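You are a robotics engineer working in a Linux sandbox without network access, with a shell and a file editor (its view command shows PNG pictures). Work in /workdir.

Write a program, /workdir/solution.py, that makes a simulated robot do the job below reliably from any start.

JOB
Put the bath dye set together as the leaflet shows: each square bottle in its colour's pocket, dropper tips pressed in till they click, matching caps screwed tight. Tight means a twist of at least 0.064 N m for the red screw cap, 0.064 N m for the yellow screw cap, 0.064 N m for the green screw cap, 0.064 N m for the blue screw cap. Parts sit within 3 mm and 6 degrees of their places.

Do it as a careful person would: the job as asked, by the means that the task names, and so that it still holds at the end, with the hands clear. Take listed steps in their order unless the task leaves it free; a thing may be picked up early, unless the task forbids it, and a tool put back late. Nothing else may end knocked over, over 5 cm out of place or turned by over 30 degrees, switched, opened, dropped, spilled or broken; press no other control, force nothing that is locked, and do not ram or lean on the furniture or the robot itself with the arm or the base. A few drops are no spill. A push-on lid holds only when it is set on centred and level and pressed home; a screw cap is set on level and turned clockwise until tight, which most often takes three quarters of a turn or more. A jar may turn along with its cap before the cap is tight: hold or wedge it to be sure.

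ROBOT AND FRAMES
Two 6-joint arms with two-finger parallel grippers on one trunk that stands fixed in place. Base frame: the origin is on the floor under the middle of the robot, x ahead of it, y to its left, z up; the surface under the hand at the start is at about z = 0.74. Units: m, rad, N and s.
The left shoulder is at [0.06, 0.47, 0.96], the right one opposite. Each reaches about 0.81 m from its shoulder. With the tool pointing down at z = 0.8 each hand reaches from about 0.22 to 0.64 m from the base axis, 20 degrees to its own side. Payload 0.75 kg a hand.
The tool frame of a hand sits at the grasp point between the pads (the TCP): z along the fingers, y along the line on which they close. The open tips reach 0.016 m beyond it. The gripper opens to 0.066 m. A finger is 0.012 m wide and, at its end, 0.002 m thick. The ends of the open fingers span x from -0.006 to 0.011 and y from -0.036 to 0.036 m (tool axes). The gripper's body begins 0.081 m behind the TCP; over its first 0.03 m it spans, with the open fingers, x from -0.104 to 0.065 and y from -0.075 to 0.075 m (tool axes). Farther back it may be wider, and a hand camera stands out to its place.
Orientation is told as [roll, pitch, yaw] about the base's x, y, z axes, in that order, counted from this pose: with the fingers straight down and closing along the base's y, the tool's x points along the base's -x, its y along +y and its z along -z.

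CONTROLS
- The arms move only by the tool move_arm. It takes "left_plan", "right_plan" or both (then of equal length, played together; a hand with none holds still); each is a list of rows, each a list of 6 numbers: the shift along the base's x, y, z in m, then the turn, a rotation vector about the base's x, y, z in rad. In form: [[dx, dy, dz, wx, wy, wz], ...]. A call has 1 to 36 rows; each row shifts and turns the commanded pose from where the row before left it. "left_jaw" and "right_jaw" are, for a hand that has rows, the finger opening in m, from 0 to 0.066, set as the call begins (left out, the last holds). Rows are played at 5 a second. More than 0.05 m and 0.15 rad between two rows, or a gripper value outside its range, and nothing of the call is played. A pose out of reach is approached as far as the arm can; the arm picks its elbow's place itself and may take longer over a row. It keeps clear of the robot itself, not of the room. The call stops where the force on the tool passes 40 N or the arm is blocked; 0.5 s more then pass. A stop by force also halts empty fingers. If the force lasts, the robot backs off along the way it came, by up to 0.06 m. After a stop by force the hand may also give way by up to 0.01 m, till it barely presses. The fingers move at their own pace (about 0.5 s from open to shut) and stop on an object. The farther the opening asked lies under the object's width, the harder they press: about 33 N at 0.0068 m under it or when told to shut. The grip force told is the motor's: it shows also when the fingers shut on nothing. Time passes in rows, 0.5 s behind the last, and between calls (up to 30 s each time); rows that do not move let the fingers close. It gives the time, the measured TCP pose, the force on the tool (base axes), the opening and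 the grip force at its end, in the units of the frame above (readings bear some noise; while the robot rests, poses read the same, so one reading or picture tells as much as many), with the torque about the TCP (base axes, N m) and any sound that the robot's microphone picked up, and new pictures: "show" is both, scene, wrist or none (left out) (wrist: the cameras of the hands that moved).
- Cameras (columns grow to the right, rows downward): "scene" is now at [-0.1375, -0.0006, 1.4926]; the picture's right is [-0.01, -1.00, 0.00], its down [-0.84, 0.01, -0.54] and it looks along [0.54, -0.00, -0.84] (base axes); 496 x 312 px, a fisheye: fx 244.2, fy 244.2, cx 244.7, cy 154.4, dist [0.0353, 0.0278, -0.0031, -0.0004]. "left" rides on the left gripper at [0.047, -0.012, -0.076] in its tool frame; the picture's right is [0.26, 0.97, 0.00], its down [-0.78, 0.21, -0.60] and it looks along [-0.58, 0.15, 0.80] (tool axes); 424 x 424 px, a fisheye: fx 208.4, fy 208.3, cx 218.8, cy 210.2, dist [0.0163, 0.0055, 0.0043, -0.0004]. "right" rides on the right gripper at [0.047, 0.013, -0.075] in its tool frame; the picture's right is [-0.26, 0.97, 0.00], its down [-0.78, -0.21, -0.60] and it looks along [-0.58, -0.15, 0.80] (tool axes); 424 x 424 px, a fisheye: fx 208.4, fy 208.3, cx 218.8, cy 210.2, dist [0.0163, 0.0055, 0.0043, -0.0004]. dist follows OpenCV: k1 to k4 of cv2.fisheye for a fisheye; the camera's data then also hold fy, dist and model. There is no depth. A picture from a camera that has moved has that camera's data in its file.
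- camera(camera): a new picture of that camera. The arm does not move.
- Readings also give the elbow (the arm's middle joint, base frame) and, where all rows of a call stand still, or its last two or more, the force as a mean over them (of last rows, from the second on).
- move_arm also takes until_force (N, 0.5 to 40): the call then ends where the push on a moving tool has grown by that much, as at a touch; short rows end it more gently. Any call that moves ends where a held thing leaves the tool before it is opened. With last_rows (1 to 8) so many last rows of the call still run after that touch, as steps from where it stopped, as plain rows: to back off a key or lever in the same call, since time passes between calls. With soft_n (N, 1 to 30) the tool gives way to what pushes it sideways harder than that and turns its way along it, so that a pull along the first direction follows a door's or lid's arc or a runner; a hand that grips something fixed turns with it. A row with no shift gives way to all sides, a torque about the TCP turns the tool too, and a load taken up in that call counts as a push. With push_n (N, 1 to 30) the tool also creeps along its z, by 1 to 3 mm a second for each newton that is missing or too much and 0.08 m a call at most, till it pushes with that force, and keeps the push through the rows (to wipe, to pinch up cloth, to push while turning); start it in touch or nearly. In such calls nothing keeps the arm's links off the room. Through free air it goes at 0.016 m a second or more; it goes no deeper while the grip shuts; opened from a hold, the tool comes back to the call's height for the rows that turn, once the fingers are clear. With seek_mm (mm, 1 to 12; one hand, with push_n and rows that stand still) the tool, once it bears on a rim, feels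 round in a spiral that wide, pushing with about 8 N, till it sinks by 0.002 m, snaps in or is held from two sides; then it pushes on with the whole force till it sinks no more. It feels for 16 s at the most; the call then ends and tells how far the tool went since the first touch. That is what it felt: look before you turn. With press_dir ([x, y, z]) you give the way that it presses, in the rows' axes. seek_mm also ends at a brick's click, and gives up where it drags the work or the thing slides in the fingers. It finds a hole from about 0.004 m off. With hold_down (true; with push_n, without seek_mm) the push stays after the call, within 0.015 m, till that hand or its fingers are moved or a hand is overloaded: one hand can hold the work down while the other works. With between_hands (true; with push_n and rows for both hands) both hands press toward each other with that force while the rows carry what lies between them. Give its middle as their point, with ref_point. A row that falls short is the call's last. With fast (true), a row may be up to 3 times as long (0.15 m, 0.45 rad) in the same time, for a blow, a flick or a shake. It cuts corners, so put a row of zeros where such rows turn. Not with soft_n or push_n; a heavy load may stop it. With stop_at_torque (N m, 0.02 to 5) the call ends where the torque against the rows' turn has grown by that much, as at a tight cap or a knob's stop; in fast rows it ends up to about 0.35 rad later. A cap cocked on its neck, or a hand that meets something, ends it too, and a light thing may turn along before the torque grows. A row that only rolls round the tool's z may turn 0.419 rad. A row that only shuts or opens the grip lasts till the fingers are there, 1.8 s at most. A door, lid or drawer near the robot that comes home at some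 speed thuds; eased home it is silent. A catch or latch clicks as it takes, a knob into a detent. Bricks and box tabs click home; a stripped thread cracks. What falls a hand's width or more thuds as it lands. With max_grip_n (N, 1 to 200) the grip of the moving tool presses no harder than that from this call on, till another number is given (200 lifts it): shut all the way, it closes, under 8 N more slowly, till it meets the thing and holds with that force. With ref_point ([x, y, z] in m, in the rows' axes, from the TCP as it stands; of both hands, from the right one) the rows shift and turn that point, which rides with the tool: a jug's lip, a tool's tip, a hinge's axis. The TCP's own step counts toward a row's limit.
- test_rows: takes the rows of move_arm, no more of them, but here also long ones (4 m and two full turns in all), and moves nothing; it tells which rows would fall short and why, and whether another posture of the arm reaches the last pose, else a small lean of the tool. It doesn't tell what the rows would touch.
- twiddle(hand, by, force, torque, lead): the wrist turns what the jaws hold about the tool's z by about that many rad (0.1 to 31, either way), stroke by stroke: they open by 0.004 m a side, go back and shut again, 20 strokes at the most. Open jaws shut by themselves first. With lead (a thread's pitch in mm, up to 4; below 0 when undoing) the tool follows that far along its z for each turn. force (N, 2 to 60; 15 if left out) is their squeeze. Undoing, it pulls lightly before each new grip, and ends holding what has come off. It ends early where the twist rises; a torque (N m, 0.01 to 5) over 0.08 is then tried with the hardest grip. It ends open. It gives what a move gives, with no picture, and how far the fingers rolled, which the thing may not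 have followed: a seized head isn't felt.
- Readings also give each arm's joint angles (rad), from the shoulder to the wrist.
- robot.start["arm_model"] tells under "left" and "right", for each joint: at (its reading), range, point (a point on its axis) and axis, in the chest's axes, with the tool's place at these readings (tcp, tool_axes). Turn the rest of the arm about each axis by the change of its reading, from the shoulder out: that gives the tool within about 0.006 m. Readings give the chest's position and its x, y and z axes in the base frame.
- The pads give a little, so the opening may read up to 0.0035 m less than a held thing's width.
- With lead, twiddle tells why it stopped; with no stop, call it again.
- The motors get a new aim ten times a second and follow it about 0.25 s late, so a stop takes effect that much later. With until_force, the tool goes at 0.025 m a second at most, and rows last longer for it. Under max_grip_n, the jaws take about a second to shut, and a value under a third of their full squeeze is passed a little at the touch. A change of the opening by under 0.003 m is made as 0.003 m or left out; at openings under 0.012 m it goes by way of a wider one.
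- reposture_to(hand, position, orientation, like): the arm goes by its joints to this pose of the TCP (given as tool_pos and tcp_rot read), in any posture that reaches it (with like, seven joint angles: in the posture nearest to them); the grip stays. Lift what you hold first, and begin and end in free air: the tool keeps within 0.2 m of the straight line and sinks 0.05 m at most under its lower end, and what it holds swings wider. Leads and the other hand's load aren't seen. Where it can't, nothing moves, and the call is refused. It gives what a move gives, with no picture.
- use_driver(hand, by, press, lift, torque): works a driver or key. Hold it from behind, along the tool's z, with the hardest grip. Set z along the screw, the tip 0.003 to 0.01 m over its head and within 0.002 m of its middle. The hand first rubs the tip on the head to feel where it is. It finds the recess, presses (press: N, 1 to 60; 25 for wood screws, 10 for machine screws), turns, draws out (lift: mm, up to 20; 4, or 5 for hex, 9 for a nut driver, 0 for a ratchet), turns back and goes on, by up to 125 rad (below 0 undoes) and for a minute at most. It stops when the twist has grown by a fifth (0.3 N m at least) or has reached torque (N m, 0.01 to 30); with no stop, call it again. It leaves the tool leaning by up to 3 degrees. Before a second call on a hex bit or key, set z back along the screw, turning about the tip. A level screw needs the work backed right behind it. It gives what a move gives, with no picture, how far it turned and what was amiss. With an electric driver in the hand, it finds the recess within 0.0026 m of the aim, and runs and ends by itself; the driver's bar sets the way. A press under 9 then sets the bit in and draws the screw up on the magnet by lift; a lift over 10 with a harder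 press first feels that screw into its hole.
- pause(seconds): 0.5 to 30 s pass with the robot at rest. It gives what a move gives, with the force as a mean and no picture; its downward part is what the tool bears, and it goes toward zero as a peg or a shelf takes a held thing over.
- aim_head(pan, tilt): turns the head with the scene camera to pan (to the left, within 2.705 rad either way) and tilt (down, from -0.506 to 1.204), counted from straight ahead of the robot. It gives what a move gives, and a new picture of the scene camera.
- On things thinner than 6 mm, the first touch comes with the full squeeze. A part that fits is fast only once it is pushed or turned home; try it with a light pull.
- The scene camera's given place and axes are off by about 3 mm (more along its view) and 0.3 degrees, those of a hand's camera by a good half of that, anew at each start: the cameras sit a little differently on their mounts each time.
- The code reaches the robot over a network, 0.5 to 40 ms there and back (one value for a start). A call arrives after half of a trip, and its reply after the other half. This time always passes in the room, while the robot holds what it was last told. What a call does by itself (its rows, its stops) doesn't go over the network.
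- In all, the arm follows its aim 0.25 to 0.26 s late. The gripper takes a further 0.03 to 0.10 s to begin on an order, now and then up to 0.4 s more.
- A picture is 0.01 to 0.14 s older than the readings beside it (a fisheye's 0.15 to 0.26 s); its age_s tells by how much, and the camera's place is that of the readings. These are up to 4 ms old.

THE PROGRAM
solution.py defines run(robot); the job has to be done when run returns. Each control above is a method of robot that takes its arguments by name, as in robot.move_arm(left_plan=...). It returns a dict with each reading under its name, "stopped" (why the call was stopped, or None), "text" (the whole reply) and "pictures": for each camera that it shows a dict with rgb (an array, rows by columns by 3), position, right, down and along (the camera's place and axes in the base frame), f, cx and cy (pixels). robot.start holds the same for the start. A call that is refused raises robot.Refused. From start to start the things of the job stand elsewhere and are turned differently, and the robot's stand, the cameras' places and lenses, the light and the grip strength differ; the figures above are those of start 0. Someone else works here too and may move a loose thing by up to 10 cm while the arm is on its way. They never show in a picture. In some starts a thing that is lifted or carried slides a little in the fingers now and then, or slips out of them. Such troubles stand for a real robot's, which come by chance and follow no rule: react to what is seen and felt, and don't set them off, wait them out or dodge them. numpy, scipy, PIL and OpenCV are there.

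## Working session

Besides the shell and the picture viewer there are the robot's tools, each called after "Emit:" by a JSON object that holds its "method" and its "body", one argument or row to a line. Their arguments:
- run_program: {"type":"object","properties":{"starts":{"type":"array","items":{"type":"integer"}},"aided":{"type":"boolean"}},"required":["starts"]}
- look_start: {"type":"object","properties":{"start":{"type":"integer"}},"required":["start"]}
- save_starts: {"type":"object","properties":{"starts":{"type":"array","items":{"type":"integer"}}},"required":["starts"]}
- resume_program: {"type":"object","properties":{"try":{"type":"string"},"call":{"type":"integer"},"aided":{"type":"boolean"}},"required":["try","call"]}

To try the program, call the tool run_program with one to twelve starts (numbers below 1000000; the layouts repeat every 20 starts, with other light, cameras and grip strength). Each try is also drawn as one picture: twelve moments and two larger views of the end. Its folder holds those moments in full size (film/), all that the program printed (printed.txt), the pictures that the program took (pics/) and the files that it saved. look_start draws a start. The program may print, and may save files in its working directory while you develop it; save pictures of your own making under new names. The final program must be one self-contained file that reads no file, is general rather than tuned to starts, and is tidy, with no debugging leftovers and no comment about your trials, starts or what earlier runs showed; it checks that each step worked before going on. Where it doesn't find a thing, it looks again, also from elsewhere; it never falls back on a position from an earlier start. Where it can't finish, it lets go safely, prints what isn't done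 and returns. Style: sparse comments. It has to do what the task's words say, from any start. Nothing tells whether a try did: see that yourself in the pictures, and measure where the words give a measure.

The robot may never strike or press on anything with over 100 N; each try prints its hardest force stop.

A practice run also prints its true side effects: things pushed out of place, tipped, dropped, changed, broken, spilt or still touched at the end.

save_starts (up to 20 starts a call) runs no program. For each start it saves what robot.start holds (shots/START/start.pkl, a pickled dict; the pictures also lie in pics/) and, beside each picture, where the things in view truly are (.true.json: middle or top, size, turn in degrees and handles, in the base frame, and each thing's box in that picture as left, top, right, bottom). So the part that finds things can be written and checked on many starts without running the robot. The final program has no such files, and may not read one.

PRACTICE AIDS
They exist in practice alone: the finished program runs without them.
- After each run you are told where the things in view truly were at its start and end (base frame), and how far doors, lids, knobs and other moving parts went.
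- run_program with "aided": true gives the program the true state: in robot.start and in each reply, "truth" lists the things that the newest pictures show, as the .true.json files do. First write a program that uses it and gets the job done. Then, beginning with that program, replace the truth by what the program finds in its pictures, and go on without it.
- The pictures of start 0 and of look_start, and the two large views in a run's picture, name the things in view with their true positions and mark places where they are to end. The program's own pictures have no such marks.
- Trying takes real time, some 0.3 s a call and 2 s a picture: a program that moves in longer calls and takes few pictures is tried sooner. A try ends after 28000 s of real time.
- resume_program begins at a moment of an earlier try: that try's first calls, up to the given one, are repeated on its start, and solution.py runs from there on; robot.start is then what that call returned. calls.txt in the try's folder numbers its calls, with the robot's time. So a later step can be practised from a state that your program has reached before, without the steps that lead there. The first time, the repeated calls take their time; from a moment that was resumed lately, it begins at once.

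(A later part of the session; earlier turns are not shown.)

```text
[879 1181.4]       bear 0.0 right p [401.62 -86.28 837.73] err [0.66 0.43 0.66] [ 0.02 -0.36  1.46] F [3.2, 1.9, -0.4] Mz 0.2 gap 27.0 g 12.8 q5 0.45 lag 16.0 strain 0.196
[881 1183.2]    open right p [401.7  -86.69 838.1 ] F [0.2, 0.0, 0.1] Mz 0.0 gap 40.0 g 0.0
[881 1183.2]    screwed 13.125
[884 1186.0]    v87 fit sight_stand 324/324 at [395.87   5.56 773.9 ] moved [-0.83  0.06  0.11] [-0.15 -0.13  0.02]
[884 1186.0]       cap rate 0.81 [-0.4 -1.2  2.6]
[884 1186.0]    v87 fit sight_cap 123/155 at [399.14 -87.56 813.95] moved [ 0.   -0.65  1.52] [ 0.08 -0.28  0.  ]
[884 1186.0]    cap height 1.5
[884 1186.0]    tightened blue screw cap [0.398, -0.089, 0.833] y-76 t0
[886 1189.6]    match 0.85 [395.   2. 774.] yaw -90.0
[886 1189.6]    v88 fit find_stand 257/298 at [395.08   3.7  774.22] moved [0.08 1.7  0.22] [ 0.04  0.04 -2.09]
[886 1189.6] SNAP return
[886 1189.6] == slide [395.08   3.7  774.  ] yaw -92.1 [[395.08  15.89 774.  ]
 [466.3   15.89 774.  ]]
[890 1199.7]    v89 fit sight_stand 276/276 at [394.56   2.48 773.54] moved [-0.52 -1.21 -0.46] [-0.01  0.02 -0.2 ]
[893 1203.3]    v90 fit sight_stand 191/195 at [394.38   2.81 773.74] moved [-0.18  0.33  0.2 ] [ 0.05 -0.11  0.01]
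[896 1205.6]    settled left p [403.04  32.44 825.89] err [ 0.03  0.75 -0.15] [ 0.19 -0.09  0.2 ] F [3.4, -3.3, -2.1] Mz -0.03 gap 47.2 g 0.1
[898 1208.7]    shut left p [404.03  31.15 805.6 ] F [-2.2, 2.2, 5.8] Mz 0.03 gap 33.1 g 26.3
[904 1217.3]    dragged left p [403.55  42.92 810.96] err [-2.21 -2.28  4.24] [-1.86  0.62 -0.67] F [-4.5, -11.8, 4.7] Mz 0.15 gap 33.1 g 26.7
[910 1230.9]    dragged left p [478.48  44.94 812.17] err [ 1.51 -0.26  5.45] [-1.91  0.65 -2.22] F [3.8, -16.7, 0.2] Mz -0.21 gap 33.1 g 27.5
[912 1232.8]    open left p [481.04  42.55 816.84] F [4.8, -3.7, 0.0] Mz 0.04 gap 45.4 g 0.1
[915 1239.2]    match 0.87 [466.37  10.76 774.  ] yaw -96.0
[915 1239.2]    v91 fit find_stand 256/300 at [467.6   12.13 774.26] moved [1.23 1.37 0.26] [0.07 0.07 0.61]
[915 1239.2]    pulled [467.6   12.13 774.  ] yaw -95.4 dye stand [0.466, 0.013, 0.757] y-96 t0; bottle tray [0.383, 0.333, 0.745] y-90 t0; cap tray [0.386, -0.277, 0.748] y-90 t0
The set is complete.
[915 1239.2] max rss MB 141 cpu 70.607620665
[915 1239.2] END pictures 93

start 107: the program ran to its end; ended at 1140 s after 910 calls; force stops 0; side effects: none; picture: runs/033_start107/film.png
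truly, at the start (base frame, m): dye stand middle [0.331, -0.03, 0.757], turned -94.0 degrees; red stock bottle middle [0.222, 0.261, 0.782], turned -85.0 degrees; yellow stock bottle middle [0.217, 0.393, 0.782], turned -93.0 degrees; green stock bottle middle [0.225, 0.195, 0.782], turned -84.0 degrees; blue stock bottle middle [0.22, 0.327, 0.782], turned -90.0 degrees; dropper tip middle [0.334, -0.273, 0.764], turned -90.0 degrees; red screw cap middle [0.271, -0.327, 0.764], turned -90.0 degrees; dropper tip middle [0.334, -0.329, 0.764], turned -90.0 degrees; yellow screw cap middle [0.27, -0.447, 0.764], turned -90.0 degrees; dropper tip middle [0.334, -0.385, 0.764], turned -90.0 degrees; green screw cap middle [0.271, -0.267, 0.764], turned -90.0 degrees; dropper tip middle [0.333, -0.441, 0.764], turned -90.0 degrees; blue screw cap middle [0.271, -0.387, 0.764], turned -90.0 degrees; spare cup middle [0.465, -0.06, 0.763], turned -90.0 degrees; spare cup middle [0.48, 0.04, 0.763], turned -90.0 degrees; measuring jug middle [0.465, -0.225, 0.812], turned -90.0 degrees
truly, at the end (base frame, m): dye stand middle [0.331, -0.03, 0.757], turned -94.0 degrees; red stock bottle middle [0.345, 0.062, 0.788], turned -6.0 degrees; yellow stock bottle middle [0.341, 0.0, 0.788], turned -5.0 degrees; green stock bottle middle [0.337, -0.061, 0.788], turned -7.0 degrees; blue stock bottle middle [0.333, -0.123, 0.788], turned -6.0 degrees; red screw cap middle [0.345, 0.062, 0.833], turned 84.0 degrees; yellow screw cap middle [0.341, 0.0, 0.833], turned -95.0 degrees; dropper tip middle [0.333, -0.123, 0.834], turned -95.0 degrees; green screw cap middle [0.337, -0.061, 0.833], turned -97.0 degrees; blue screw cap middle [0.333, -0.123, 0.833], turned -86.0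 degrees; dye set leaflet middle [0.399, 0.329, 0.873], turned -89.0 degrees; cap tray middle [0.301, -0.356, 0.748], turned -90.0 degrees; bottle tray middle [0.221, 0.294, 0.745], turned -88.0 degrees; measuring jug middle [0.465, -0.225, 0.812], turned -90.0 degrees; drying tray middle [0.482, -0.475, 0.747], turned -90.0 degrees; bath bomb middle [0.52, -0.4, 0.768], turned -90.0 degrees
3 -122.95  837.86] err [1.56 0.05 0.13] [ 0.36 -0.07  0.75] F [1.3, -0.3, 2.9] Mz 0.05 gap 26.6 g 13.4 q5 1.18 lag 18.9 strain 0.138
[889 1109.7]       bear 0.0 right p [ 339.83 -123.24  837.77] err [ 1.67 -0.02  0.13] [ 0.32 -0.16  0.98] F [1.3, -0.5, 1.2] Mz 0.13 gap 26.6 g 13.9 q5 1.43 lag 21.3 strain 0.193
[891 1112.0]    open right p [ 339.83 -123.14  837.67] F [0.4, 0.4, 0.3] Mz 0.02 gap 39.6 g 0.0
[892 1115.1]       bear 0 right p [ 338.52 -122.14  837.96] err [ 0.49 -0.19  0.33] [ 0.52 -0.11 -0.42] F [-2.3, -3.3, -2.2] Mz -0.05 gap 39.6 g 0.1 q5 0.06 lag -1.9 strain -0.037
[893 1116.1]    settled right p [ 338.92 -121.64  837.26] err [ 0.94  0.27 -0.38] [ 0.35 -0.06  0.07] F [-4.0, -4.9, 0.1] Mz -0.03 gap 39.6 g 0.1
[895 1119.4]    shut right p [ 339.69 -120.13  837.18] F [0.2, 1.1, 0.6] Mz -0.01 gap 26.8 g 13.8
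[896 1120.4]       bear 0.0 right p [ 339.3 -120.6  837.2] err [ 1.15  1.49 -0.44] [ 0.43 -0.4   0.98] F [-0.6, 0.6, -0.6] Mz 0.17 gap 27.2 g 14.2 q5 0.22 lag 19.2 strain 0.200
[898 1122.3]    open right p [ 339.69 -119.98  837.22] F [-1.1, 0.2, -1.2] Mz 0.02 gap 40.1 g 0.1
[899 1124.9]       bear 0 right p [ 338.71 -120.8   837.39] err [ 1.57  0.89 -0.24] [ 0.25 -0.31 -0.62] F [1.0, 1.1, -1.9] Mz 0.0 gap 40.1 g 0.0 q5 -0.89 lag -8.1 strain -0.048
[900 1125.8]    settled right p [ 337.02 -121.81  838.07] err [-0.06 -0.11  0.44] [ 0.23 -0.22 -0.13] F [4.6, 5.4, -2.1] Mz 0.03 gap 40.1 g 0.0
[902 1129.4]    shut right p [ 337.9  -121.09  838.  ] F [1.6, -0.1, -0.3] Mz 0.01 gap 27.2 g 10.9
[903 1130.4]       bear 0.0 right p [ 336.63 -121.61  838.87] err [-0.7   0.06  1.24] [ 0.07 -0.19  0.84] F [-3.6, -4.0, 0.2] Mz 0.12 gap 27.4 g 12.1 q5 -0.73 lag 12.8 strain 0.137
[904 1131.9]       bear 0.0 right p [ 336.73 -121.42  839.06] err [-0.84  0.28  1.43] [ 0.07 -0.14  1.12] F [-2.8, -3.9, 0.1] Mz 0.18 gap 26.5 g 13.0 q5 -0.48 lag 17.7 strain 0.196
[906 1133.8]    open right p [ 335.82 -121.04  838.75] F [-0.3, -0.4, -1.7] Mz 0.01 gap 40.5 g 0.1
[906 1133.8]    screwed 13.375
[909 1136.6]    v76 fit sight_stand 151/160 at [335.07 -29.95 774.62] moved [-0.51 -0.21  0.06] [-0.14  0.02  0.04]
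[909 1136.6]       cap rate 0.66 [ 0.4  0.4 -1. ]
[909 1136.6]    v76 fit sight_cap 62/156 at [ 337.   -122.79  812.42] moved [ 0.12 -0.03 -0.51] [-0.24 -0.29  0.  ]
[909 1136.6]    cap height -0.5
[909 1136.6]    tightened blue screw cap [0.333, -0.123, 0.833] y-86 t0
The set is complete.
[910 1139.9] max rss MB 141 cpu 53.333188712
[910 1139.9] END pictures 78

start 109: the program ran to its end; ended at 1307 s after 985 calls; force stops 0; side effects: none; picture: runs/033_start109/film.png
truly, at the start (base frame, m): dye stand middle [0.334, 0.168, 0.757], turned 91.0 degrees; red stock bottle middle [0.293, 0.471, 0.782], turned -84.0 degrees; yellow stock bottle middle [0.287, 0.603, 0.782], turned -92.0 degrees; green stock bottle middle [0.296, 0.405, 0.782], turned -83.0 degrees; blue stock bottle middle [0.29, 0.537, 0.782], turned -89.0 degrees; dropper tip middle [0.338, -0.07, 0.764], turned -90.0 degrees; red screw cap middle [0.275, -0.124, 0.764], turned -90.0 degrees; dropper tip middle [0.338, -0.126, 0.764], turned -90.0 degrees; yellow screw cap middle [0.275, -0.244, 0.764], turned -90.0 degrees; dropper tip middle [0.338, -0.182, 0.764], turned -90.0 degrees; green screw cap middle [0.275, -0.064, 0.764], turned -90.0 degrees; dropper tip middle [0.338, -0.238, 0.764], turned -90.0 degrees; blue screw cap middle [0.275, -0.184, 0.764], turned -90.0 degrees; cap tray middle [0.303, -0.154, 0.748], turned -90.0 degrees; measuring jug middle [0.515, -0.025, 0.812], turned -90.0 degrees; bath bomb middle [0.57, -0.2, 0.768], turned -90.0 degrees
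truly, at the end (base frame, m): dye stand middle [0.334, 0.168, 0.757], turned 91.0 degrees; red stock bottle middle [0.328, 0.075, 0.788], turned 0.0 degrees; yellow stock bottle middle [0.327, 0.137, 0.788], turned -91.0 degrees; green stock bottle middle [0.325, 0.199, 0.788], turned -1.0 degrees; blue stock bottle middle [0.324, 0.261, 0.788], turned 178.0 degrees; red screw cap middle [0.328, 0.075, 0.833], turned -19.0 degrees; yellow screw cap middle [0.327, 0.137, 0.833], turned 89.0 degrees; green screw cap middle [0.325, 0.199, 0.833], turned -90.0 degrees; blue screw cap middle [0.324, 0.261, 0.833], turned 89.0 degrees; bottle tray middle [0.291, 0.504, 0.745], turned -87.0 degrees; dye set leaflet middle [0.465, 0.53, 0.873], turned -90.0 degrees; cap tray middle [0.304, -0.155, 0.748], turned -89.0 degrees; spare cup middle [0.53, 0.24, 0.763], turned -90.0 degrees; bath bomb middle [0.56, -0.355, 0.768], turned -90.0 degrees; drying tray middle [0.532, -0.275, 0.747], turned -90.0 degrees; stir stick middle [0.59, 0.36, 0.741], turned 70.0 degrees
.99 1.19 0.64] [-0.3   0.21  0.72] F [-1.5, 2.1, 0.3] Mz 0.19 gap 27.0 g 13.0 q5 -1.87 lag -20.4 strain -0.028
[961 1275.8]       bear 0.0 left p [323.47 264.27 837.48] err [2.11 0.87 0.73] [-0.31  0.1   1.  ] F [2.7, 2.1, 1.3] Mz 0.18 gap 26.5 g 11.0 q5 -2.12 lag -15.1 strain -0.001
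[963 1278.2]    open left p [323.05 263.64 838.48] F [-4.0, 1.8, -0.2] Mz 0.04 gap 40.3 g 0.1
[964 1280.2]       bear 0 left p [323.51 262.79 837.97] err [ 1.66 -0.04  1.22] [-0.23 -0.11 -0.15] F [2.6, -0.6, 1.0] Mz 0.02 gap 40.3 g 0.1 q5 -1.36 lag -27.2 strain -0.153
[966 1282.0]    settled left p [322.21 263.19 836.82] err [0.36 0.36 0.07] [0.15 0.4  0.07] F [0.6, 1.9, -4.0] Mz 0.04 gap 40.3 g 0.0
[968 1285.3]    shut left p [321.69 262.77 837.31] F [0.2, -1.2, 0.2] Mz 0.0 gap 27.3 g 12.3
[969 1286.5]       bear 0.0 left p [321.91 262.68 836.8 ] err [ 0.26 -0.29  0.05] [-0.08  0.25  0.4 ] F [1.3, -3.4, 1.3] Mz 0.05 gap 26.8 g 11.2 q5 -1.61 lag -22.2 strain -0.108
[970 1287.4]       bear 0.0 left p [322.61 263.89 836.8 ] err [1.12 0.73 0.05] [0.05 0.12 1.25] F [2.8, 1.0, -0.2] Mz 0.19 gap 27.0 g 12.0 q5 -1.84 lag -6.3 strain 0.057
[972 1289.3]    open left p [322.28 263.46 836.9 ] F [-0.5, -0.3, -0.9] Mz -0.02 gap 40.0 g 0.0
[973 1291.4]       bear 0 left p [322.93 263.   837.19] err [0.82 0.25 0.44] [ 0.02 -0.03 -0.16] F [0.5, -1.0, 0.0] Mz 0.04 gap 40.0 g 0.0 q5 -1.09 lag -27.4 strain -0.144
[973 1291.4]    settled left p [322.93 263.   837.19] err [0.82 0.25 0.44] [ 0.02 -0.03 -0.16] F [0.5, -1.0, 0.0] Mz 0.04 gap 40.0 g 0.0
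[975 1294.7]    shut left p [322.82 262.89 837.18] F [1.2, 0.2, 0.0] Mz 0.02 gap 26.8 g 12.8
[976 1295.7]       bear 0.0 left p [321.73 261.68 836.78] err [-0.15 -1.15  0.02] [-0.22  0.04  0.97] F [-1.2, -0.4, -0.8] Mz 0.23 gap 27.3 g 14.2 q5 -1.32 lag -8.7 strain 0.063
[978 1297.6]    open left p [321.52 261.27 836.77] F [-0.8, -0.2, -0.8] Mz -0.04 gap 40.0 g 0.1
[978 1297.6]    screwed 14.125
[981 1300.4]    v88 fit sight_stand 188/202 at [330.96 171.09 773.3 ] moved [-0.79  0.28  0.11] [-0.08 -0.04 -0.1 ]
[981 1300.4]       cap rate 0.80 [ 0.4 -0.4 -0.1]
[981 1300.4]    v88 fit sight_cap 105/155 at [321.82 264.04 814.23] moved [ 0.18 -0.05  2.51] [ 0.    0.41 -0.  ]
[981 1300.4]    cap height 2.5
[981 1300.4]    tightened blue screw cap [0.324, 0.261, 0.833] y89 t0
[983 1302.6]    open left p [320.11 263.21 889.7 ] F [1.9, -1.1, 0.3] Mz 0.0 gap 52.0 g 0.1
The set is complete.
[985 1307.4] max rss MB 134 cpu 61.067109606
[985 1307.4] END pictures 90

start 110: the program ran to its end; ended at 1136 s after 932 calls; force stops 0; side effects: none; picture: runs/033_start110/film.png
truly, at the start (base frame, m): dye stand middle [0.322, 0.069, 0.757], turned -89.0 degrees; red stock bottle middle [0.224, 0.385, 0.782], turned -83.0 degrees; yellow stock bottle middle [0.215, 0.517, 0.782], turned -91.0 degrees; green stock bottle middle [0.228, 0.319, 0.782], turned -82.0 degrees; blue stock bottle middle [0.22, 0.451, 0.782], turned -88.0 degrees; dropper tip middle [0.289, -0.13, 0.764], turned -84.0 degrees; red screw cap middle [0.232, -0.191, 0.764], turned -84.0 degrees; dropper tip middle [0.295, -0.186, 0.764], turned -84.0 degrees; yellow screw cap middle [0.246, -0.31, 0.764], turned -84.0 degrees; dropper tip middle [0.302, -0.242, 0.764], turned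 -84.0 degrees; green screw cap middle [0.226, -0.131, 0.764], turned -84.0 degrees; dropper tip middle [0.308, -0.297, 0.764], turned -84.0 degrees; blue screw cap middle [0.239, -0.251, 0.764], turned -84.0 degrees; measuring jug middle [0.465, -0.125, 0.812], turned -90.0 degrees; cap tray middle [0.264, -0.218, 0.748], turned -84.0 degrees; bath bomb middle [0.52, -0.3, 0.768], turned -90.0 degrees
truly, at the end (base frame, m): dye stand middle [0.322, 0.069, 0.757], turned -89.0 degrees; red stock bottle middle [0.329, 0.162, 0.788], turned -92.0 degrees; yellow stock bottle middle [0.33, 0.1, 0.788], turned 178.0 degrees; green stock bottle middle [0.331, 0.038, 0.788], turned -2.0 degrees; blue stock bottle middle [0.332, -0.024, 0.788], turned 178.0 degrees; red screw cap middle [0.329, 0.162, 0.833], turned 132.0 degrees; dropper tip middle [0.331, 0.038, 0.834], turned -82.0 degrees; yellow screw cap middle [0.33, 0.1, 0.833], turned 97.0 degrees; green screw cap middle [0.331, 0.038, 0.833], turned -85.0 degrees; dropper tip middle [0.332, -0.024, 0.834], turned -83.0 degrees; blue screw cap middle [0.332, -0.024, 0.833], turned -85.0 degrees; bottle tray middle [0.222, 0.418, 0.745], turned -86.0 degrees; dye set leaflet middle [0.415, 0.43, 0.873], turned -90.0 degrees; cap tray middle [0.264, -0.218, 0.748], turned -84.0 degrees; drying tray middle [0.482, -0.375, 0.747], turned -90.0 degrees; bath bomb middle [0.51, -0.455, 0.768], turned -90.0 degrees
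3  0.23] F [-0.7, -1.5, 0.3] Mz 0.03 gap 27.1 g 12.7 q5 0.33 lag 10.4 strain 0.078
[910 1109.5]       bear 0.0 right p [334.63 -21.81 838.81] err [0.09 0.34 0.68] [-0.02 -0.03  0.17] F [0.5, -0.3, -0.1] Mz 0.02 gap 27.1 g 12.7 q5 0.58 lag 10.1 strain 0.071
[911 1110.5]       bear 0.0 right p [334.83 -22.01 838.81] err [0.2  0.37 0.8 ] [-0.06 -0.12  0.17] F [1.4, 1.4, 0.6] Mz 0.01 gap 27.1 g 12.0 q5 0.83 lag 9.0 strain 0.059
[912 1111.4]       bear 0.0 right p [334.93 -22.11 838.71] err [0.28 0.52 0.82] [-0.13 -0.05  0.11] F [1.7, 1.2, 0.1] Mz 0.03 gap 27.1 g 12.6 q5 1.08 lag 8.2 strain 0.064
[913 1112.3]       bear 0.0 right p [334.73 -22.11 837.61] err [ 0.11  0.77 -0.16] [0.08 0.04 0.34] F [0.0, 0.0, 0.1] Mz 0.1 gap 27.1 g 12.6 q5 1.33 lag 14.2 strain 0.135
[914 1113.3]       bear 0.0 right p [335.14 -22.51 837.71] err [ 0.61  0.6  -0.03] [-0.   -0.03  0.57] F [0.1, -0.3, 0.4] Mz 0.14 gap 26.7 g 11.1 q5 1.57 lag 17.8 strain 0.177
[916 1115.2]    open right p [335.13 -21.81 839.01] F [-2.9, -4.1, -0.7] Mz 0.0 gap 39.8 g 0.1
[917 1118.2]       bear 0 right p [335.13 -21.51 838.31] err [0.74 0.43 0.57] [ 0.27 -0.19 -0.51] F [-0.4, -2.2, -1.1] Mz -0.02 gap 39.8 g 0.1 q5 0.34 lag -0.8 strain -0.015
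[919 1119.9]    settled right p [334.24 -21.41 837.52] err [-0.11  0.49 -0.22] [-0.18 -0.12 -0.08] F [-2.5, -6.3, -0.1] Mz -0.07 gap 39.8 g 0.0
[921 1123.2]    shut right p [334.33 -21.01 837.92] F [2.1, 2.9, -0.3] Mz 0.0 gap 27.3 g 11.0
[922 1124.1]       bear 0.0 right p [334.83 -20.8  837.62] err [ 0.33  1.28 -0.12] [ 0.18 -0.3   0.8 ] F [2.9, 2.3, 0.7] Mz 0.11 gap 27.1 g 10.5 q5 0.50 lag 12.5 strain 0.130
[923 1125.1]       bear 0.0 right p [335.73 -21.31 837.62] err [ 1.12  1.01 -0.12] [ 0.14 -0.24  1.32] F [2.0, 3.3, -0.5] Mz 0.23 gap 26.8 g 11.8 q5 0.74 lag 23.5 strain 0.256
[925 1126.9]    open right p [335.43 -21.11 837.81] F [-1.9, -1.3, -1.5] Mz 0.0 gap 39.6 g 0.0
[925 1126.9]    screwed 13.25
[928 1129.7]    v83 fit sight_stand 251/331 at [324.41  69.72 774.25] moved [-1.03 -0.59  0.07] [ 0.01 -0.   -0.06]
[928 1129.7]       cap rate 0.78 [ 1.2 -0.4 -1. ]
[928 1129.7]    v83 fit sight_cap 90/155 at [332.51 -23.11 814.09] moved [-0.03  0.12  1.28] [-0.08 -0.05 -0.  ]
[928 1129.7]    cap height 1.3
[928 1129.7]    tightened blue screw cap [0.332, -0.024, 0.833] y-85 t0
[930 1131.6]    open right p [334.95 -20.4  888.21] F [0.0, -0.1, -1.3] Mz 0.03 gap 51.6 g 0.1
The set is complete.
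[932 1136.2] max rss MB 141 cpu 56.58179972
[932 1136.2] END pictures 85

start 111: the program ran to its end; ended at 1215 s after 954 calls; force stops 0; side effects: none; picture: runs/033_start111/film.png
truly, at the start (base frame, m): dye stand middle [0.332, 0.166, 0.757], turned -89.0 degrees; red stock bottle middle [0.239, 0.483, 0.782], turned -87.0 degrees; yellow stock bottle middle [0.239, 0.615, 0.782], turned -95.0 degrees; green stock bottle middle [0.239, 0.417, 0.782], turned -86.0 degrees; blue stock bottle middle [0.239, 0.549, 0.782], turned -92.0 degrees; dropper tip middle [0.321, -0.065, 0.764], turned -86.0 degrees; red screw cap middle [0.262, -0.123, 0.764], turned -86.0 degrees; dropper tip middle [0.325, -0.121, 0.764], turned -86.0 degrees; yellow screw cap middle [0.27, -0.243, 0.764], turned -86.0 degrees; dropper tip middle [0.329, -0.177, 0.764], turned -86.0 degrees; green screw cap middle [0.258, -0.063, 0.764], turned -86.0 degrees; dropper tip middle [0.332, -0.233, 0.764], turned -86.0 degrees; blue screw cap middle [0.266, -0.183, 0.764], turned -86.0 degrees; measuring jug middle [0.465, -0.025, 0.812], turned -90.0 degrees; cap tray middle [0.292, -0.151, 0.748], turned -86.0 degrees; spare cup middle [0.48, 0.24, 0.763], turned -90.0 degrees
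truly, at the end (base frame, m): dye stand middle [0.333, 0.166, 0.757], turned -89.0 degrees; red stock bottle middle [0.339, 0.259, 0.788], turned -92.0 degrees; yellow stock bottle middle [0.34, 0.197, 0.788], turned -92.0 degrees; green stock bottle middle [0.341, 0.135, 0.788], turned -2.0 degrees; blue stock bottle middle [0.342, 0.073, 0.788], turned 178.0 degrees; red screw cap middle [0.339, 0.259, 0.833], turned 134.0 degrees; yellow screw cap middle [0.34, 0.197, 0.833], turned 92.0 degrees; green screw cap middle [0.341, 0.135, 0.833], turned -89.0 degrees; blue screw cap middle [0.342, 0.073, 0.833], turned 92.0 degrees; bottle tray middle [0.239, 0.516, 0.745], turned -90.0 degrees; dye set leaflet middle [0.415, 0.53, 0.873], turned -90.0 degrees; cap tray middle [0.293, -0.153, 0.748], turned -86.0 degrees; bath bomb middle [0.51, -0.355, 0.768], turned -90.0 degrees; spare cup middle [0.48, 0.24, 0.763], turned -90.0 degrees; drying tray middle [0.482, -0.275, 0.747], turned -90.0 degrees; bath bomb middle [0.525, -0.28, 0.768], turned -90.0 degrees
 [-0.14 -0.08  0.79] F [-1.0, -0.1, 0.5] Mz 0.11 gap 26.8 g 11.3 q5 -1.65 lag 5.0 strain 0.085
[931 1184.4]       bear 0.0 left p [341.76  66.73 840.93] err [-0.22 -1.78  2.64] [-0.13  0.03  1.14] F [-1.8, 0.3, 3.2] Mz 0.17 gap 27.0 g 11.9 q5 -1.89 lag 10.7 strain 0.149
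[933 1186.2]    open left p [342.24  67.05 841.  ] F [-0.4, 0.9, -0.8] Mz 0.01 gap 39.7 g 0.0
[934 1188.4]       bear 0 left p [342.55  66.94 841.21] err [ 0.03 -0.88  2.92] [-0.06 -0.14 -0.43] F [-2.1, 2.0, -0.6] Mz -0.01 gap 39.7 g 0.1 q5 -1.02 lag -15.5 strain -0.098
[935 1189.4]    settled left p [342.68  67.52 836.52] err [ 0.1  -0.28 -1.77] [0.12 0.11 0.08] F [0.4, 0.9, 1.2] Mz -0.01 gap 39.7 g 0.0
[937 1192.6]    shut left p [343.25  67.64 836.89] F [0.5, -0.7, 0.4] Mz -0.01 gap 27.2 g 11.0
[938 1193.5]       bear 0.0 left p [342.76  67.02 836.72] err [ 0.4  -0.9  -1.58] [0.27 0.16 1.04] F [1.1, -1.5, 0.3] Mz 0.14 gap 27.4 g 11.0 q5 -1.18 lag 9.2 strain 0.125
[940 1195.4]    open left p [343.05  67.34 837.1 ] F [-0.2, 0.4, -0.3] Mz 0.0 gap 40.1 g 0.0
[941 1197.4]       bear 0 left p [342.87  67.12 837.32] err [-0.23 -0.62 -0.97] [ 0.18  0.15 -0.41] F [1.3, -1.7, -0.4] Mz -0.03 gap 40.1 g 0.1 q5 -0.43 lag -16.0 strain -0.111
[941 1197.4]    settled left p [342.87  67.12 837.32] err [-0.23 -0.62 -0.97] [ 0.18  0.15 -0.41] F [1.3, -1.7, -0.4] Mz -0.03 gap 40.1 g 0.1
[943 1200.8]    shut left p [342.97  67.01 837.54] F [-1.4, 1.6, -0.1] Mz -0.02 gap 27.2 g 11.3
[944 1202.0]       bear 0.0 left p [343.09  66.62 837.14] err [ 0.25 -1.12 -1.15] [-0.05  0.15  0.58] F [2.3, -2.8, 0.3] Mz 0.12 gap 27.2 g 11.1 q5 -0.67 lag -0.9 strain 0.054
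[945 1203.5]       bear 0.0 left p [342.69  66.73 836.82] err [ 0.09 -1.06 -1.47] [-0.01 -0.02  0.99] F [2.4, -5.5, 3.1] Mz 0.15 gap 27.0 g 11.6 q5 -0.91 lag 8.9 strain 0.128
[947 1205.3]    open left p [343.07  66.95 836.99] F [0.1, 0.5, -0.7] Mz 0.01 gap 39.9 g 0.1
[947 1205.3]    screwed 13.875
[950 1208.0]    v88 fit sight_stand 198/199 at [335.69 162.23 774.47] moved [ 0.57 -0.01 -0.09] [ 0.03 -0.15 -0.05]
[950 1208.0]       cap rate 0.76 [-0.4  0.4 -0.1]
[950 1208.0]    v88 fit sight_cap 116/156 at [343.23  68.93 813.62] moved [-0.09  0.25  0.44] [-0.17 -0.2   0.  ]
[950 1208.0]    cap height 0.4
[950 1208.0]    tightened blue screw cap [0.342, 0.073, 0.833] y92 t0
[952 1210.1]    open left p [341.57  68.75 887.61] F [-1.1, 0.7, -1.1] Mz -0.04 gap 51.9 g 0.1
The set is complete.
[954 1214.8] max rss MB 134 cpu 59.059577301
[954 1214.8] END pictures 90

start 112: the program ran to its end; ended at 610 s after 432 calls; force stops 0; side effects: none; picture: runs/033_start112/film.png
truly, at the start (base frame, m): dye stand middle [0.477, 0.076, 0.757], turned -89.0 degrees; red stock bottle middle [0.376, 0.343, 0.782], turned -78.0 degrees; yellow stock bottle middle [0.354, 0.473, 0.782], turned -86.0 degrees; green stock bottle middle [0.386, 0.278, 0.782], turned -77.0 degrees; blue stock bottle middle [0.365, 0.408, 0.782], turned -83.0 degrees; dropper tip middle [0.42, -0.131, 0.764], turned -91.0 degrees; red screw cap middle [0.356, -0.184, 0.764], turned -91.0 degrees; dropper tip middle [0.419, -0.187, 0.764], turned -91.0 degrees; yellow screw cap middle [0.355, -0.304, 0.764], turned -91.0 degrees; dropper tip middle [0.418, -0.243, 0.764], turned -91.0 degrees; green screw cap middle [0.357, -0.124, 0.764], turned -91.0 degrees; dropper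 tip middle [0.418, -0.299, 0.764], turned -91.0 degrees; blue screw cap middle [0.355, -0.244, 0.764], turned -91.0 degrees; cap tray middle [0.384, -0.214, 0.748], turned -91.0 degrees; measuring jug middle [0.615, -0.125, 0.812], turned -90.0 degrees; bottle tray middle [0.37, 0.375, 0.745], turned -81.0 degrees
truly, at the end (base frame, m): dye stand middle [0.388, 0.055, 0.757], turned -88.0 degrees; red stock bottle middle [0.394, 0.148, 0.788], turned 1.0 degrees; yellow stock bottle middle [0.396, 0.086, 0.788], turned -89.0 degrees; green stock bottle middle [0.397, 0.025, 0.788], turned 1.0 degrees; blue stock bottle middle [0.399, -0.038, 0.788], turned -178.0 degrees; red screw cap middle [0.357, -0.184, 0.764], turned -90.0 degrees; yellow screw cap middle [0.356, -0.304, 0.764], turned -90.0 degrees; green screw cap middle [0.357, -0.124, 0.764], turned -90.0 degrees; dropper tip middle [0.285, 0.006, 0.748], turned 70.0 degrees; blue screw cap middle [0.356, -0.244, 0.764], turned -90.0 degrees; bottle tray middle [0.37, 0.375, 0.745], turned -81.0 degrees; cap tray middle [0.384, -0.214, 0.748], turned -90.0 degrees; dye set leaflet middle [0.565, 0.43, 0.873], turned -90.0 degrees
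truly, parts that move: kitchen scale tare button slides from 0 (shut) to 2 (open) mm: -0 at the start, -0 to -0 on the way, -0 at the end
 dropper tip red 0.18 [(0.41, [449.0, -541.0]), (0.34, [450.0, -680.0])]
[414 574.5]    noted [('dropper tip of the yel', [421.0, -247.0]), ('dropper tip of the gre', [422.0, -131.0]), ('dropper tip of the blu', [424.0, -186.0]), ('red cap', [358.0, -186.0]), ('yellow cap', [358.0, -307.0]), ('green cap', [358.0, -125.0]), ('blue cap', [358.0, -246.0])]
[418 581.2]       scan dropper tip red 0.18 [(0.36, [491.0, 566.0]), (0.31, [541.0, 560.0]), (0.31, [530.0, 536.0])]
[418 581.2]    noted [('dropper tip of the yel', [421.0, -247.0]), ('dropper tip of the gre', [422.0, -131.0]), ('dropper tip of the blu', [424.0, -186.0]), ('red cap', [358.0, -186.0]), ('yellow cap', [358.0, -307.0]), ('green cap', [358.0, -125.0]), ('blue cap', [358.0, -246.0])]
[422 588.5]       scan dropper tip red 0.18 [(0.46, [543.0, -541.0]), (0.36, [543.0, -680.0])]
[422 588.5]    noted [('dropper tip of the yel', [421.0, -247.0]), ('dropper tip of the gre', [422.0, -131.0]), ('dropper tip of the blu', [424.0, -186.0]), ('red cap', [358.0, -186.0]), ('yellow cap', [358.0, -307.0]), ('green cap', [358.0, -125.0]), ('blue cap', [358.0, -246.0])]
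[426 596.3]       scan dropper tip red 0.18 [(0.48, [510.0, 429.0]), (0.35, [473.0, 639.0]), (0.33, [567.0, 767.0]), (0.32, [547.0, 699.0])]
[426 596.3]    noted [('dropper tip of the yel', [421.0, -247.0]), ('dropper tip of the gre', [422.0, -131.0]), ('dropper tip of the blu', [424.0, -186.0]), ('red cap', [358.0, -186.0]), ('yellow cap', [358.0, -307.0]), ('green cap', [358.0, -125.0]), ('blue cap', [358.0, -246.0])]
[430 605.2]       scan dropper tip red 0.18 [(0.61, [641.0, -566.0]), (0.36, [633.0, -540.0]), (0.35, [632.0, -678.0])]
[430 605.2]    noted [('dropper tip of the red', [641.0, -566.0]), ('dropper tip of the yel', [421.0, -247.0]), ('dropper tip of the gre', [422.0, -131.0]), ('dropper tip of the blu', [424.0, -186.0]), ('red cap', [358.0, -186.0]), ('yellow cap', [358.0, -307.0]), ('green cap', [358.0, -125.0]), ('blue cap', [358.0, -246.0])]
[430 605.2] == pick left dropper tip of the red bottle [ 641.09 -566.34  754.8 ] yaw 0.0
[432 610.4]    open left p [223.67 399.82 986.53] F [2.3, -1.1, 0.4] Mz 0.0 gap 31.9 g 0.0
Stopped: the dropper tip of the red bottle can't be got at.
Not done: dropper tip of the red bottle, dropper tip of the yellow bottle, dropper tip of the green bottle, dropper tip of the blue bottle, red cap, yellow cap, green cap, blue cap.
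[432 610.4] max rss MB 146 cpu 62.703939278
[432 610.4] END pictures 73

start 115: the program ran to its end; ended at 641 s after 477 calls; force stops 0; side effects: none; picture: runs/033_start115/film.png
truly, at the start (base frame, m): dye stand middle [0.435, 0.03, 0.757], turned -90.0 degrees; red stock bottle middle [0.311, 0.321, 0.782], turned -95.0 degrees; yellow stock bottle middle [0.33, 0.452, 0.782], turned -103.0 degrees; green stock bottle middle [0.301, 0.256, 0.782], turned -94.0 degrees; blue stock bottle middle [0.32, 0.386, 0.782], turned -100.0 degrees; dropper tip middle [0.419, -0.187, 0.764], turned -86.0 degrees; red screw cap middle [0.36, -0.246, 0.764], turned -86.0 degrees; dropper tip middle [0.423, -0.243, 0.764], turned -86.0 degrees; yellow screw cap middle [0.369, -0.365, 0.764], turned -86.0 degrees; dropper tip middle [0.427, -0.299, 0.764], turned -86.0 degrees; green screw cap middle [0.355, -0.186, 0.764], turned -86.0 degrees; dropper tip middle [0.431, -0.355, 0.764], turned -86.0 degrees; blue screw cap middle [0.364, -0.306, 0.764], turned -86.0 degrees; cap tray middle [0.39, -0.274, 0.748], turned -86.0 degrees; measuring jug middle [0.565, -0.175, 0.812], turned -90.0 degrees; spare cup middle [0.565, -0.01, 0.763], turned -90.0 degrees
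truly, at the end (base frame, m): dye stand middle [0.38, 0.0, 0.757], turned -90.0 degrees; red stock bottle middle [0.388, 0.093, 0.788], turned -180.0 degrees; yellow stock bottle middle [0.388, 0.031, 0.788], turned -90.0 degrees; green stock bottle middle [0.388, -0.03, 0.788], turned 0.0 degrees; blue stock bottle middle [0.302, 0.057, 0.757], turned 159.0 degrees; red screw cap middle [0.36, -0.246, 0.764], turned -86.0 degrees; yellow screw cap middle [0.369, -0.365, 0.764], turned -86.0 degrees; dropper tip middle [0.427, -0.299, 0.764], turned -86.0 degrees; green screw cap middle [0.355, -0.186, 0.764], turned -86.0 degrees; dropper tip middle [0.431, -0.355, 0.764], turned -86.0 degrees; blue screw cap middle [0.364, -0.306, 0.764], turned -86.0 degrees; bottle tray middle [0.316, 0.354, 0.745], turned -98.0 degrees; cap tray middle [0.39, -0.274, 0.748], turned -86.0 degrees; dye set leaflet middle [0.515, 0.38, 0.873], turned -90.0 degrees; drying tray middle [0.582, -0.425, 0.747], turned -90.0 degrees; measuring jug middle [0.565, -0.175, 0.812], turned -90.0 degrees
truly, parts that move: mould lid turns from 0 (shut) to 172 (open) degrees: -0 at the start, -0 to -0 on the way, -0 at the end; kitchen scale tare button slides from 0 (shut) to 2 (open) mm: -0 at the start, -0 to -0 on the way, -0 at the end
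 bottle blue 0.18 [(0.39, [312.0, 61.0])]
[357 430.0]    noted []
[360 433.0]       scan bottle blue 0.18 [(0.43, [305.0, 55.0])]
[360 433.0]    noted []
[364 441.4]       scan bottle blue 0.18 [(0.47, [301.0, 53.0])]
[364 441.4]    noted []
[368 449.5]       scan bottle blue 0.18 [(0.37, [319.0, 61.0])]
[368 449.5]    noted []
[372 458.1]       scan bottle blue 0.18 []
[372 458.1]    noted []
[376 465.5]       scan bottle blue 0.18 []
[376 465.5]    noted []
[380 471.6]       scan bottle blue 0.18 []
[380 471.6]    noted []
[384 478.3]       scan bottle blue 0.18 []
[384 478.3]    noted []
[388 485.3]       scan bottle blue 0.18 []
[388 485.3]    noted []
[392 493.6]       scan bottle blue 0.18 []
[392 493.6]    noted []
[396 502.7]       scan bottle blue 0.18 []
[396 502.7]    noted []
[400 510.9]       scan bottle blue 0.18 []
[400 510.9]    noted []
[404 519.2]       scan bottle blue 0.18 []
[404 519.2]    noted []
[408 525.6]       scan bottle blue 0.18 []
[408 525.6]    noted []
[412 530.0]       scan bottle blue 0.18 []
[412 530.0]    noted []
[416 535.5]       scan bottle blue 0.18 []
[416 535.5]    noted []
[420 541.9]       scan bottle blue 0.18 []
[420 541.9]    noted []
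[424 548.8]       scan bottle blue 0.18 []
[424 548.8]    noted []
[428 556.9]       scan bottle blue 0.18 []
[428 556.9]    noted []
[432 563.4]       scan bottle blue 0.18 []
[432 563.4]    noted []
[436 567.9]       scan bottle blue 0.18 []
[436 567.9]    noted []
[440 573.1]       scan bottle blue 0.18 []
[440 573.1]    noted []
[444 579.3]       scan bottle blue 0.18 []
[444 579.3]    noted []
[448 586.5]       scan bottle blue 0.18 []
[448 586.5]    noted []
[452 594.1]       scan bottle blue 0.18 [(0.33, [590.0, -483.0])]
[452 594.1]    noted []
[456 601.3]       scan bottle blue 0.18 []
[456 601.3]    noted []
[460 607.2]       scan bottle blue 0.18 []
[460 607.2]    noted []
[464 613.6]       scan bottle blue 0.18 []
[464 613.6]    noted []
[468 620.5]       scan bottle blue 0.18 [(0.31, [567.0, -506.0])]
[468 620.5]    noted []
[472 628.2]       scan bottle blue 0.18 []
[472 628.2]    noted []
[476 636.5]       scan bottle blue 0.18 []
[476 636.5]    noted []
Stopped: the blue bottle is nowhere to be seen.
Not done: blue bottle, dropper tip of the red bottle, dropper tip of the yellow bottle, dropper tip of the green bottle, dropper tip of the blue bottle, red cap, yellow cap, green cap, blue cap.
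[477 640.6] max rss MB 145 cpu 62.248392388
[477 640.6] END pictures 74

start 116: the program ran to its end; ended at 1214 s after 918 calls; force stops 0; side effects: none; picture: runs/033_start116/film.png
truly, at the start (base frame, m): dye stand middle [0.467, 0.021, 0.757], turned -96.0 degrees; red stock bottle middle [0.369, 0.282, 0.782], turned -81.0 degrees; yellow stock bottle middle [0.355, 0.413, 0.782], turned -89.0 degrees; green stock bottle middle [0.375, 0.216, 0.782], turned -80.0 degrees; blue stock bottle middle [0.362, 0.347, 0.782], turned -86.0 degrees; dropper tip middle [0.483, -0.211, 0.764], turned -108.0 degrees; red screw cap middle [0.406, -0.243, 0.764], turned -108.0 degrees; dropper tip middle [0.465, -0.264, 0.764], turned -108.0 degrees; yellow screw cap middle [0.368, -0.357, 0.764], turned -108.0 degrees; dropper tip middle [0.448, -0.317, 0.764], turned -108.0 degrees; green screw cap middle [0.425, -0.186, 0.764], turned -108.0 degrees; dropper tip middle [0.43, -0.371, 0.764], turned -108.0 degrees; blue screw cap middle [0.387, -0.3, 0.764], turned -108.0 degrees; cap tray middle [0.423, -0.28, 0.748], turned -108.0 degrees; measuring jug middle [0.615, -0.175, 0.812], turned -90.0 degrees; bottle tray middle [0.365, 0.314, 0.745], turned -84.0 degrees
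truly, at the end (base frame, m): dye stand middle [0.465, 0.022, 0.757], turned -97.0 degrees; red stock bottle middle [0.484, 0.113, 0.788], turned -7.0 degrees; yellow stock bottle middle [0.477, 0.051, 0.788], turned -96.0 degrees; green stock bottle middle [0.468, -0.01, 0.788], turned -7.0 degrees; blue stock bottle middle [0.46, -0.071, 0.788], turned -7.0 degrees; red screw cap middle [0.484, 0.113, 0.833], turned 70.0 degrees; yellow screw cap middle [0.477, 0.051, 0.833], turned 72.0 degrees; green screw cap middle [0.468, -0.01, 0.833], turned -114.0 degrees; blue screw cap middle [0.46, -0.071, 0.833], turned -115.0 degrees; bottle tray middle [0.365, 0.314, 0.745], turned -84.0 degrees; cap tray middle [0.426, -0.279, 0.748], turned -108.0 degrees; dye set leaflet middle [0.565, 0.38, 0.873], turned -90.0 degrees
 [-3.2, -3.5, 0.0] Mz -0.03 gap 27.2 g 10.8
[881 1157.0]       bear 0.0 right p [393.53 -83.1  838.02] err [-1.16  0.8   1.34] [-0.02  0.1   0.64] F [-2.7, -2.2, -0.9] Mz 0.05 gap 26.5 g 12.6 q5 -0.27 lag 7.4 strain 0.070
[882 1158.0]       bear 0.0 right p [393.72 -83.2  838.11] err [-1.18  0.84  1.43] [0.1  0.19 1.67] F [-1.8, -0.4, -1.1] Mz 0.27 gap 26.7 g 12.7 q5 -0.04 lag 27.6 strain 0.301
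[884 1159.9]    open right p [393.92 -83.4  838.31] F [0.4, 0.6, 0.0] Mz 0.03 gap 39.6 g 0.1
[884 1159.9]    screwed 12.875
[887 1162.6]    v86 fit sight_stand 186/190 at [391.47   7.78 774.29] moved [-1.13 -0.86  0.58] [-0.16 -0.04  0.  ]
[887 1162.6]       cap rate 0.77 [-0.4  0.4 -0.1]
[887 1162.6]    v86 fit sight_cap 99/155 at [392.85 -85.25 812.29] moved [-0.26  0.27 -0.23] [-0.3  -0.16 -0.  ]
[887 1162.6]    cap height -0.2
[887 1162.6]    tightened blue screw cap [0.394, -0.087, 0.833] y-113 t0
[889 1166.3]    match 0.84 [390.53   6.66 774.  ] yaw -96.0
[889 1166.3]    v87 fit find_stand 260/300 at [391.43   8.48 774.04] moved [0.9  1.82 0.04] [-0.04  0.01  2.21]
[889 1166.3] SNAP return
[889 1166.3] == slide [391.43   8.48 774.  ] yaw -93.8 [[391.43  21.92 774.  ]
 [467.39  21.92 774.  ]]
[893 1175.9]    v88 fit sight_stand 288/288 at [393.62   9.13 774.67] moved [2.19 0.65 0.67] [-0.07  0.13 -0.22]
[896 1179.2]    v89 fit sight_stand 191/191 at [393.3    8.22 774.59] moved [-0.32 -0.91 -0.09] [-0.12 -0.08 -0.05]
[899 1181.8]    settled left p [402.82  37.19 827.25] err [-0.05  0.3   0.51] [ 0.01 -0.14 -0.06] F [0.3, -2.3, 1.8] Mz -0.01 gap 46.6 g 0.1
[901 1184.8]    shut left p [403.49  35.23 805.47] F [0.8, -1.4, 5.5] Mz -0.06 gap 33.2 g 33.7
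[907 1193.3]    dragged left p [399.2   49.56 809.53] err [-2.05 -1.23  3.12] [-1.51  0.36 -0.22] F [-4.8, -8.6, 2.9] Mz 0.23 gap 33.2 g 32.8
[913 1206.1]    dragged left p [478.14  54.1  807.91] err [0.92 3.31 1.5 ] [-1.06  0.76 -1.67] F [-3.7, -5.4, -5.3] Mz -0.09 gap 33.2 g 33.0
[915 1207.9]    open left p [478.01  54.07 806.5 ] F [4.5, -3.7, 0.3] Mz -0.02 gap 45.1 g 0.1
[918 1214.3]    match 0.85 [464.64  23.   774.  ] yaw -96.0
[918 1214.3]    v90 fit find_stand 276/312 at [464.06  25.04 774.03] moved [-0.59  2.03  0.03] [ 0.07  0.03 -1.01]
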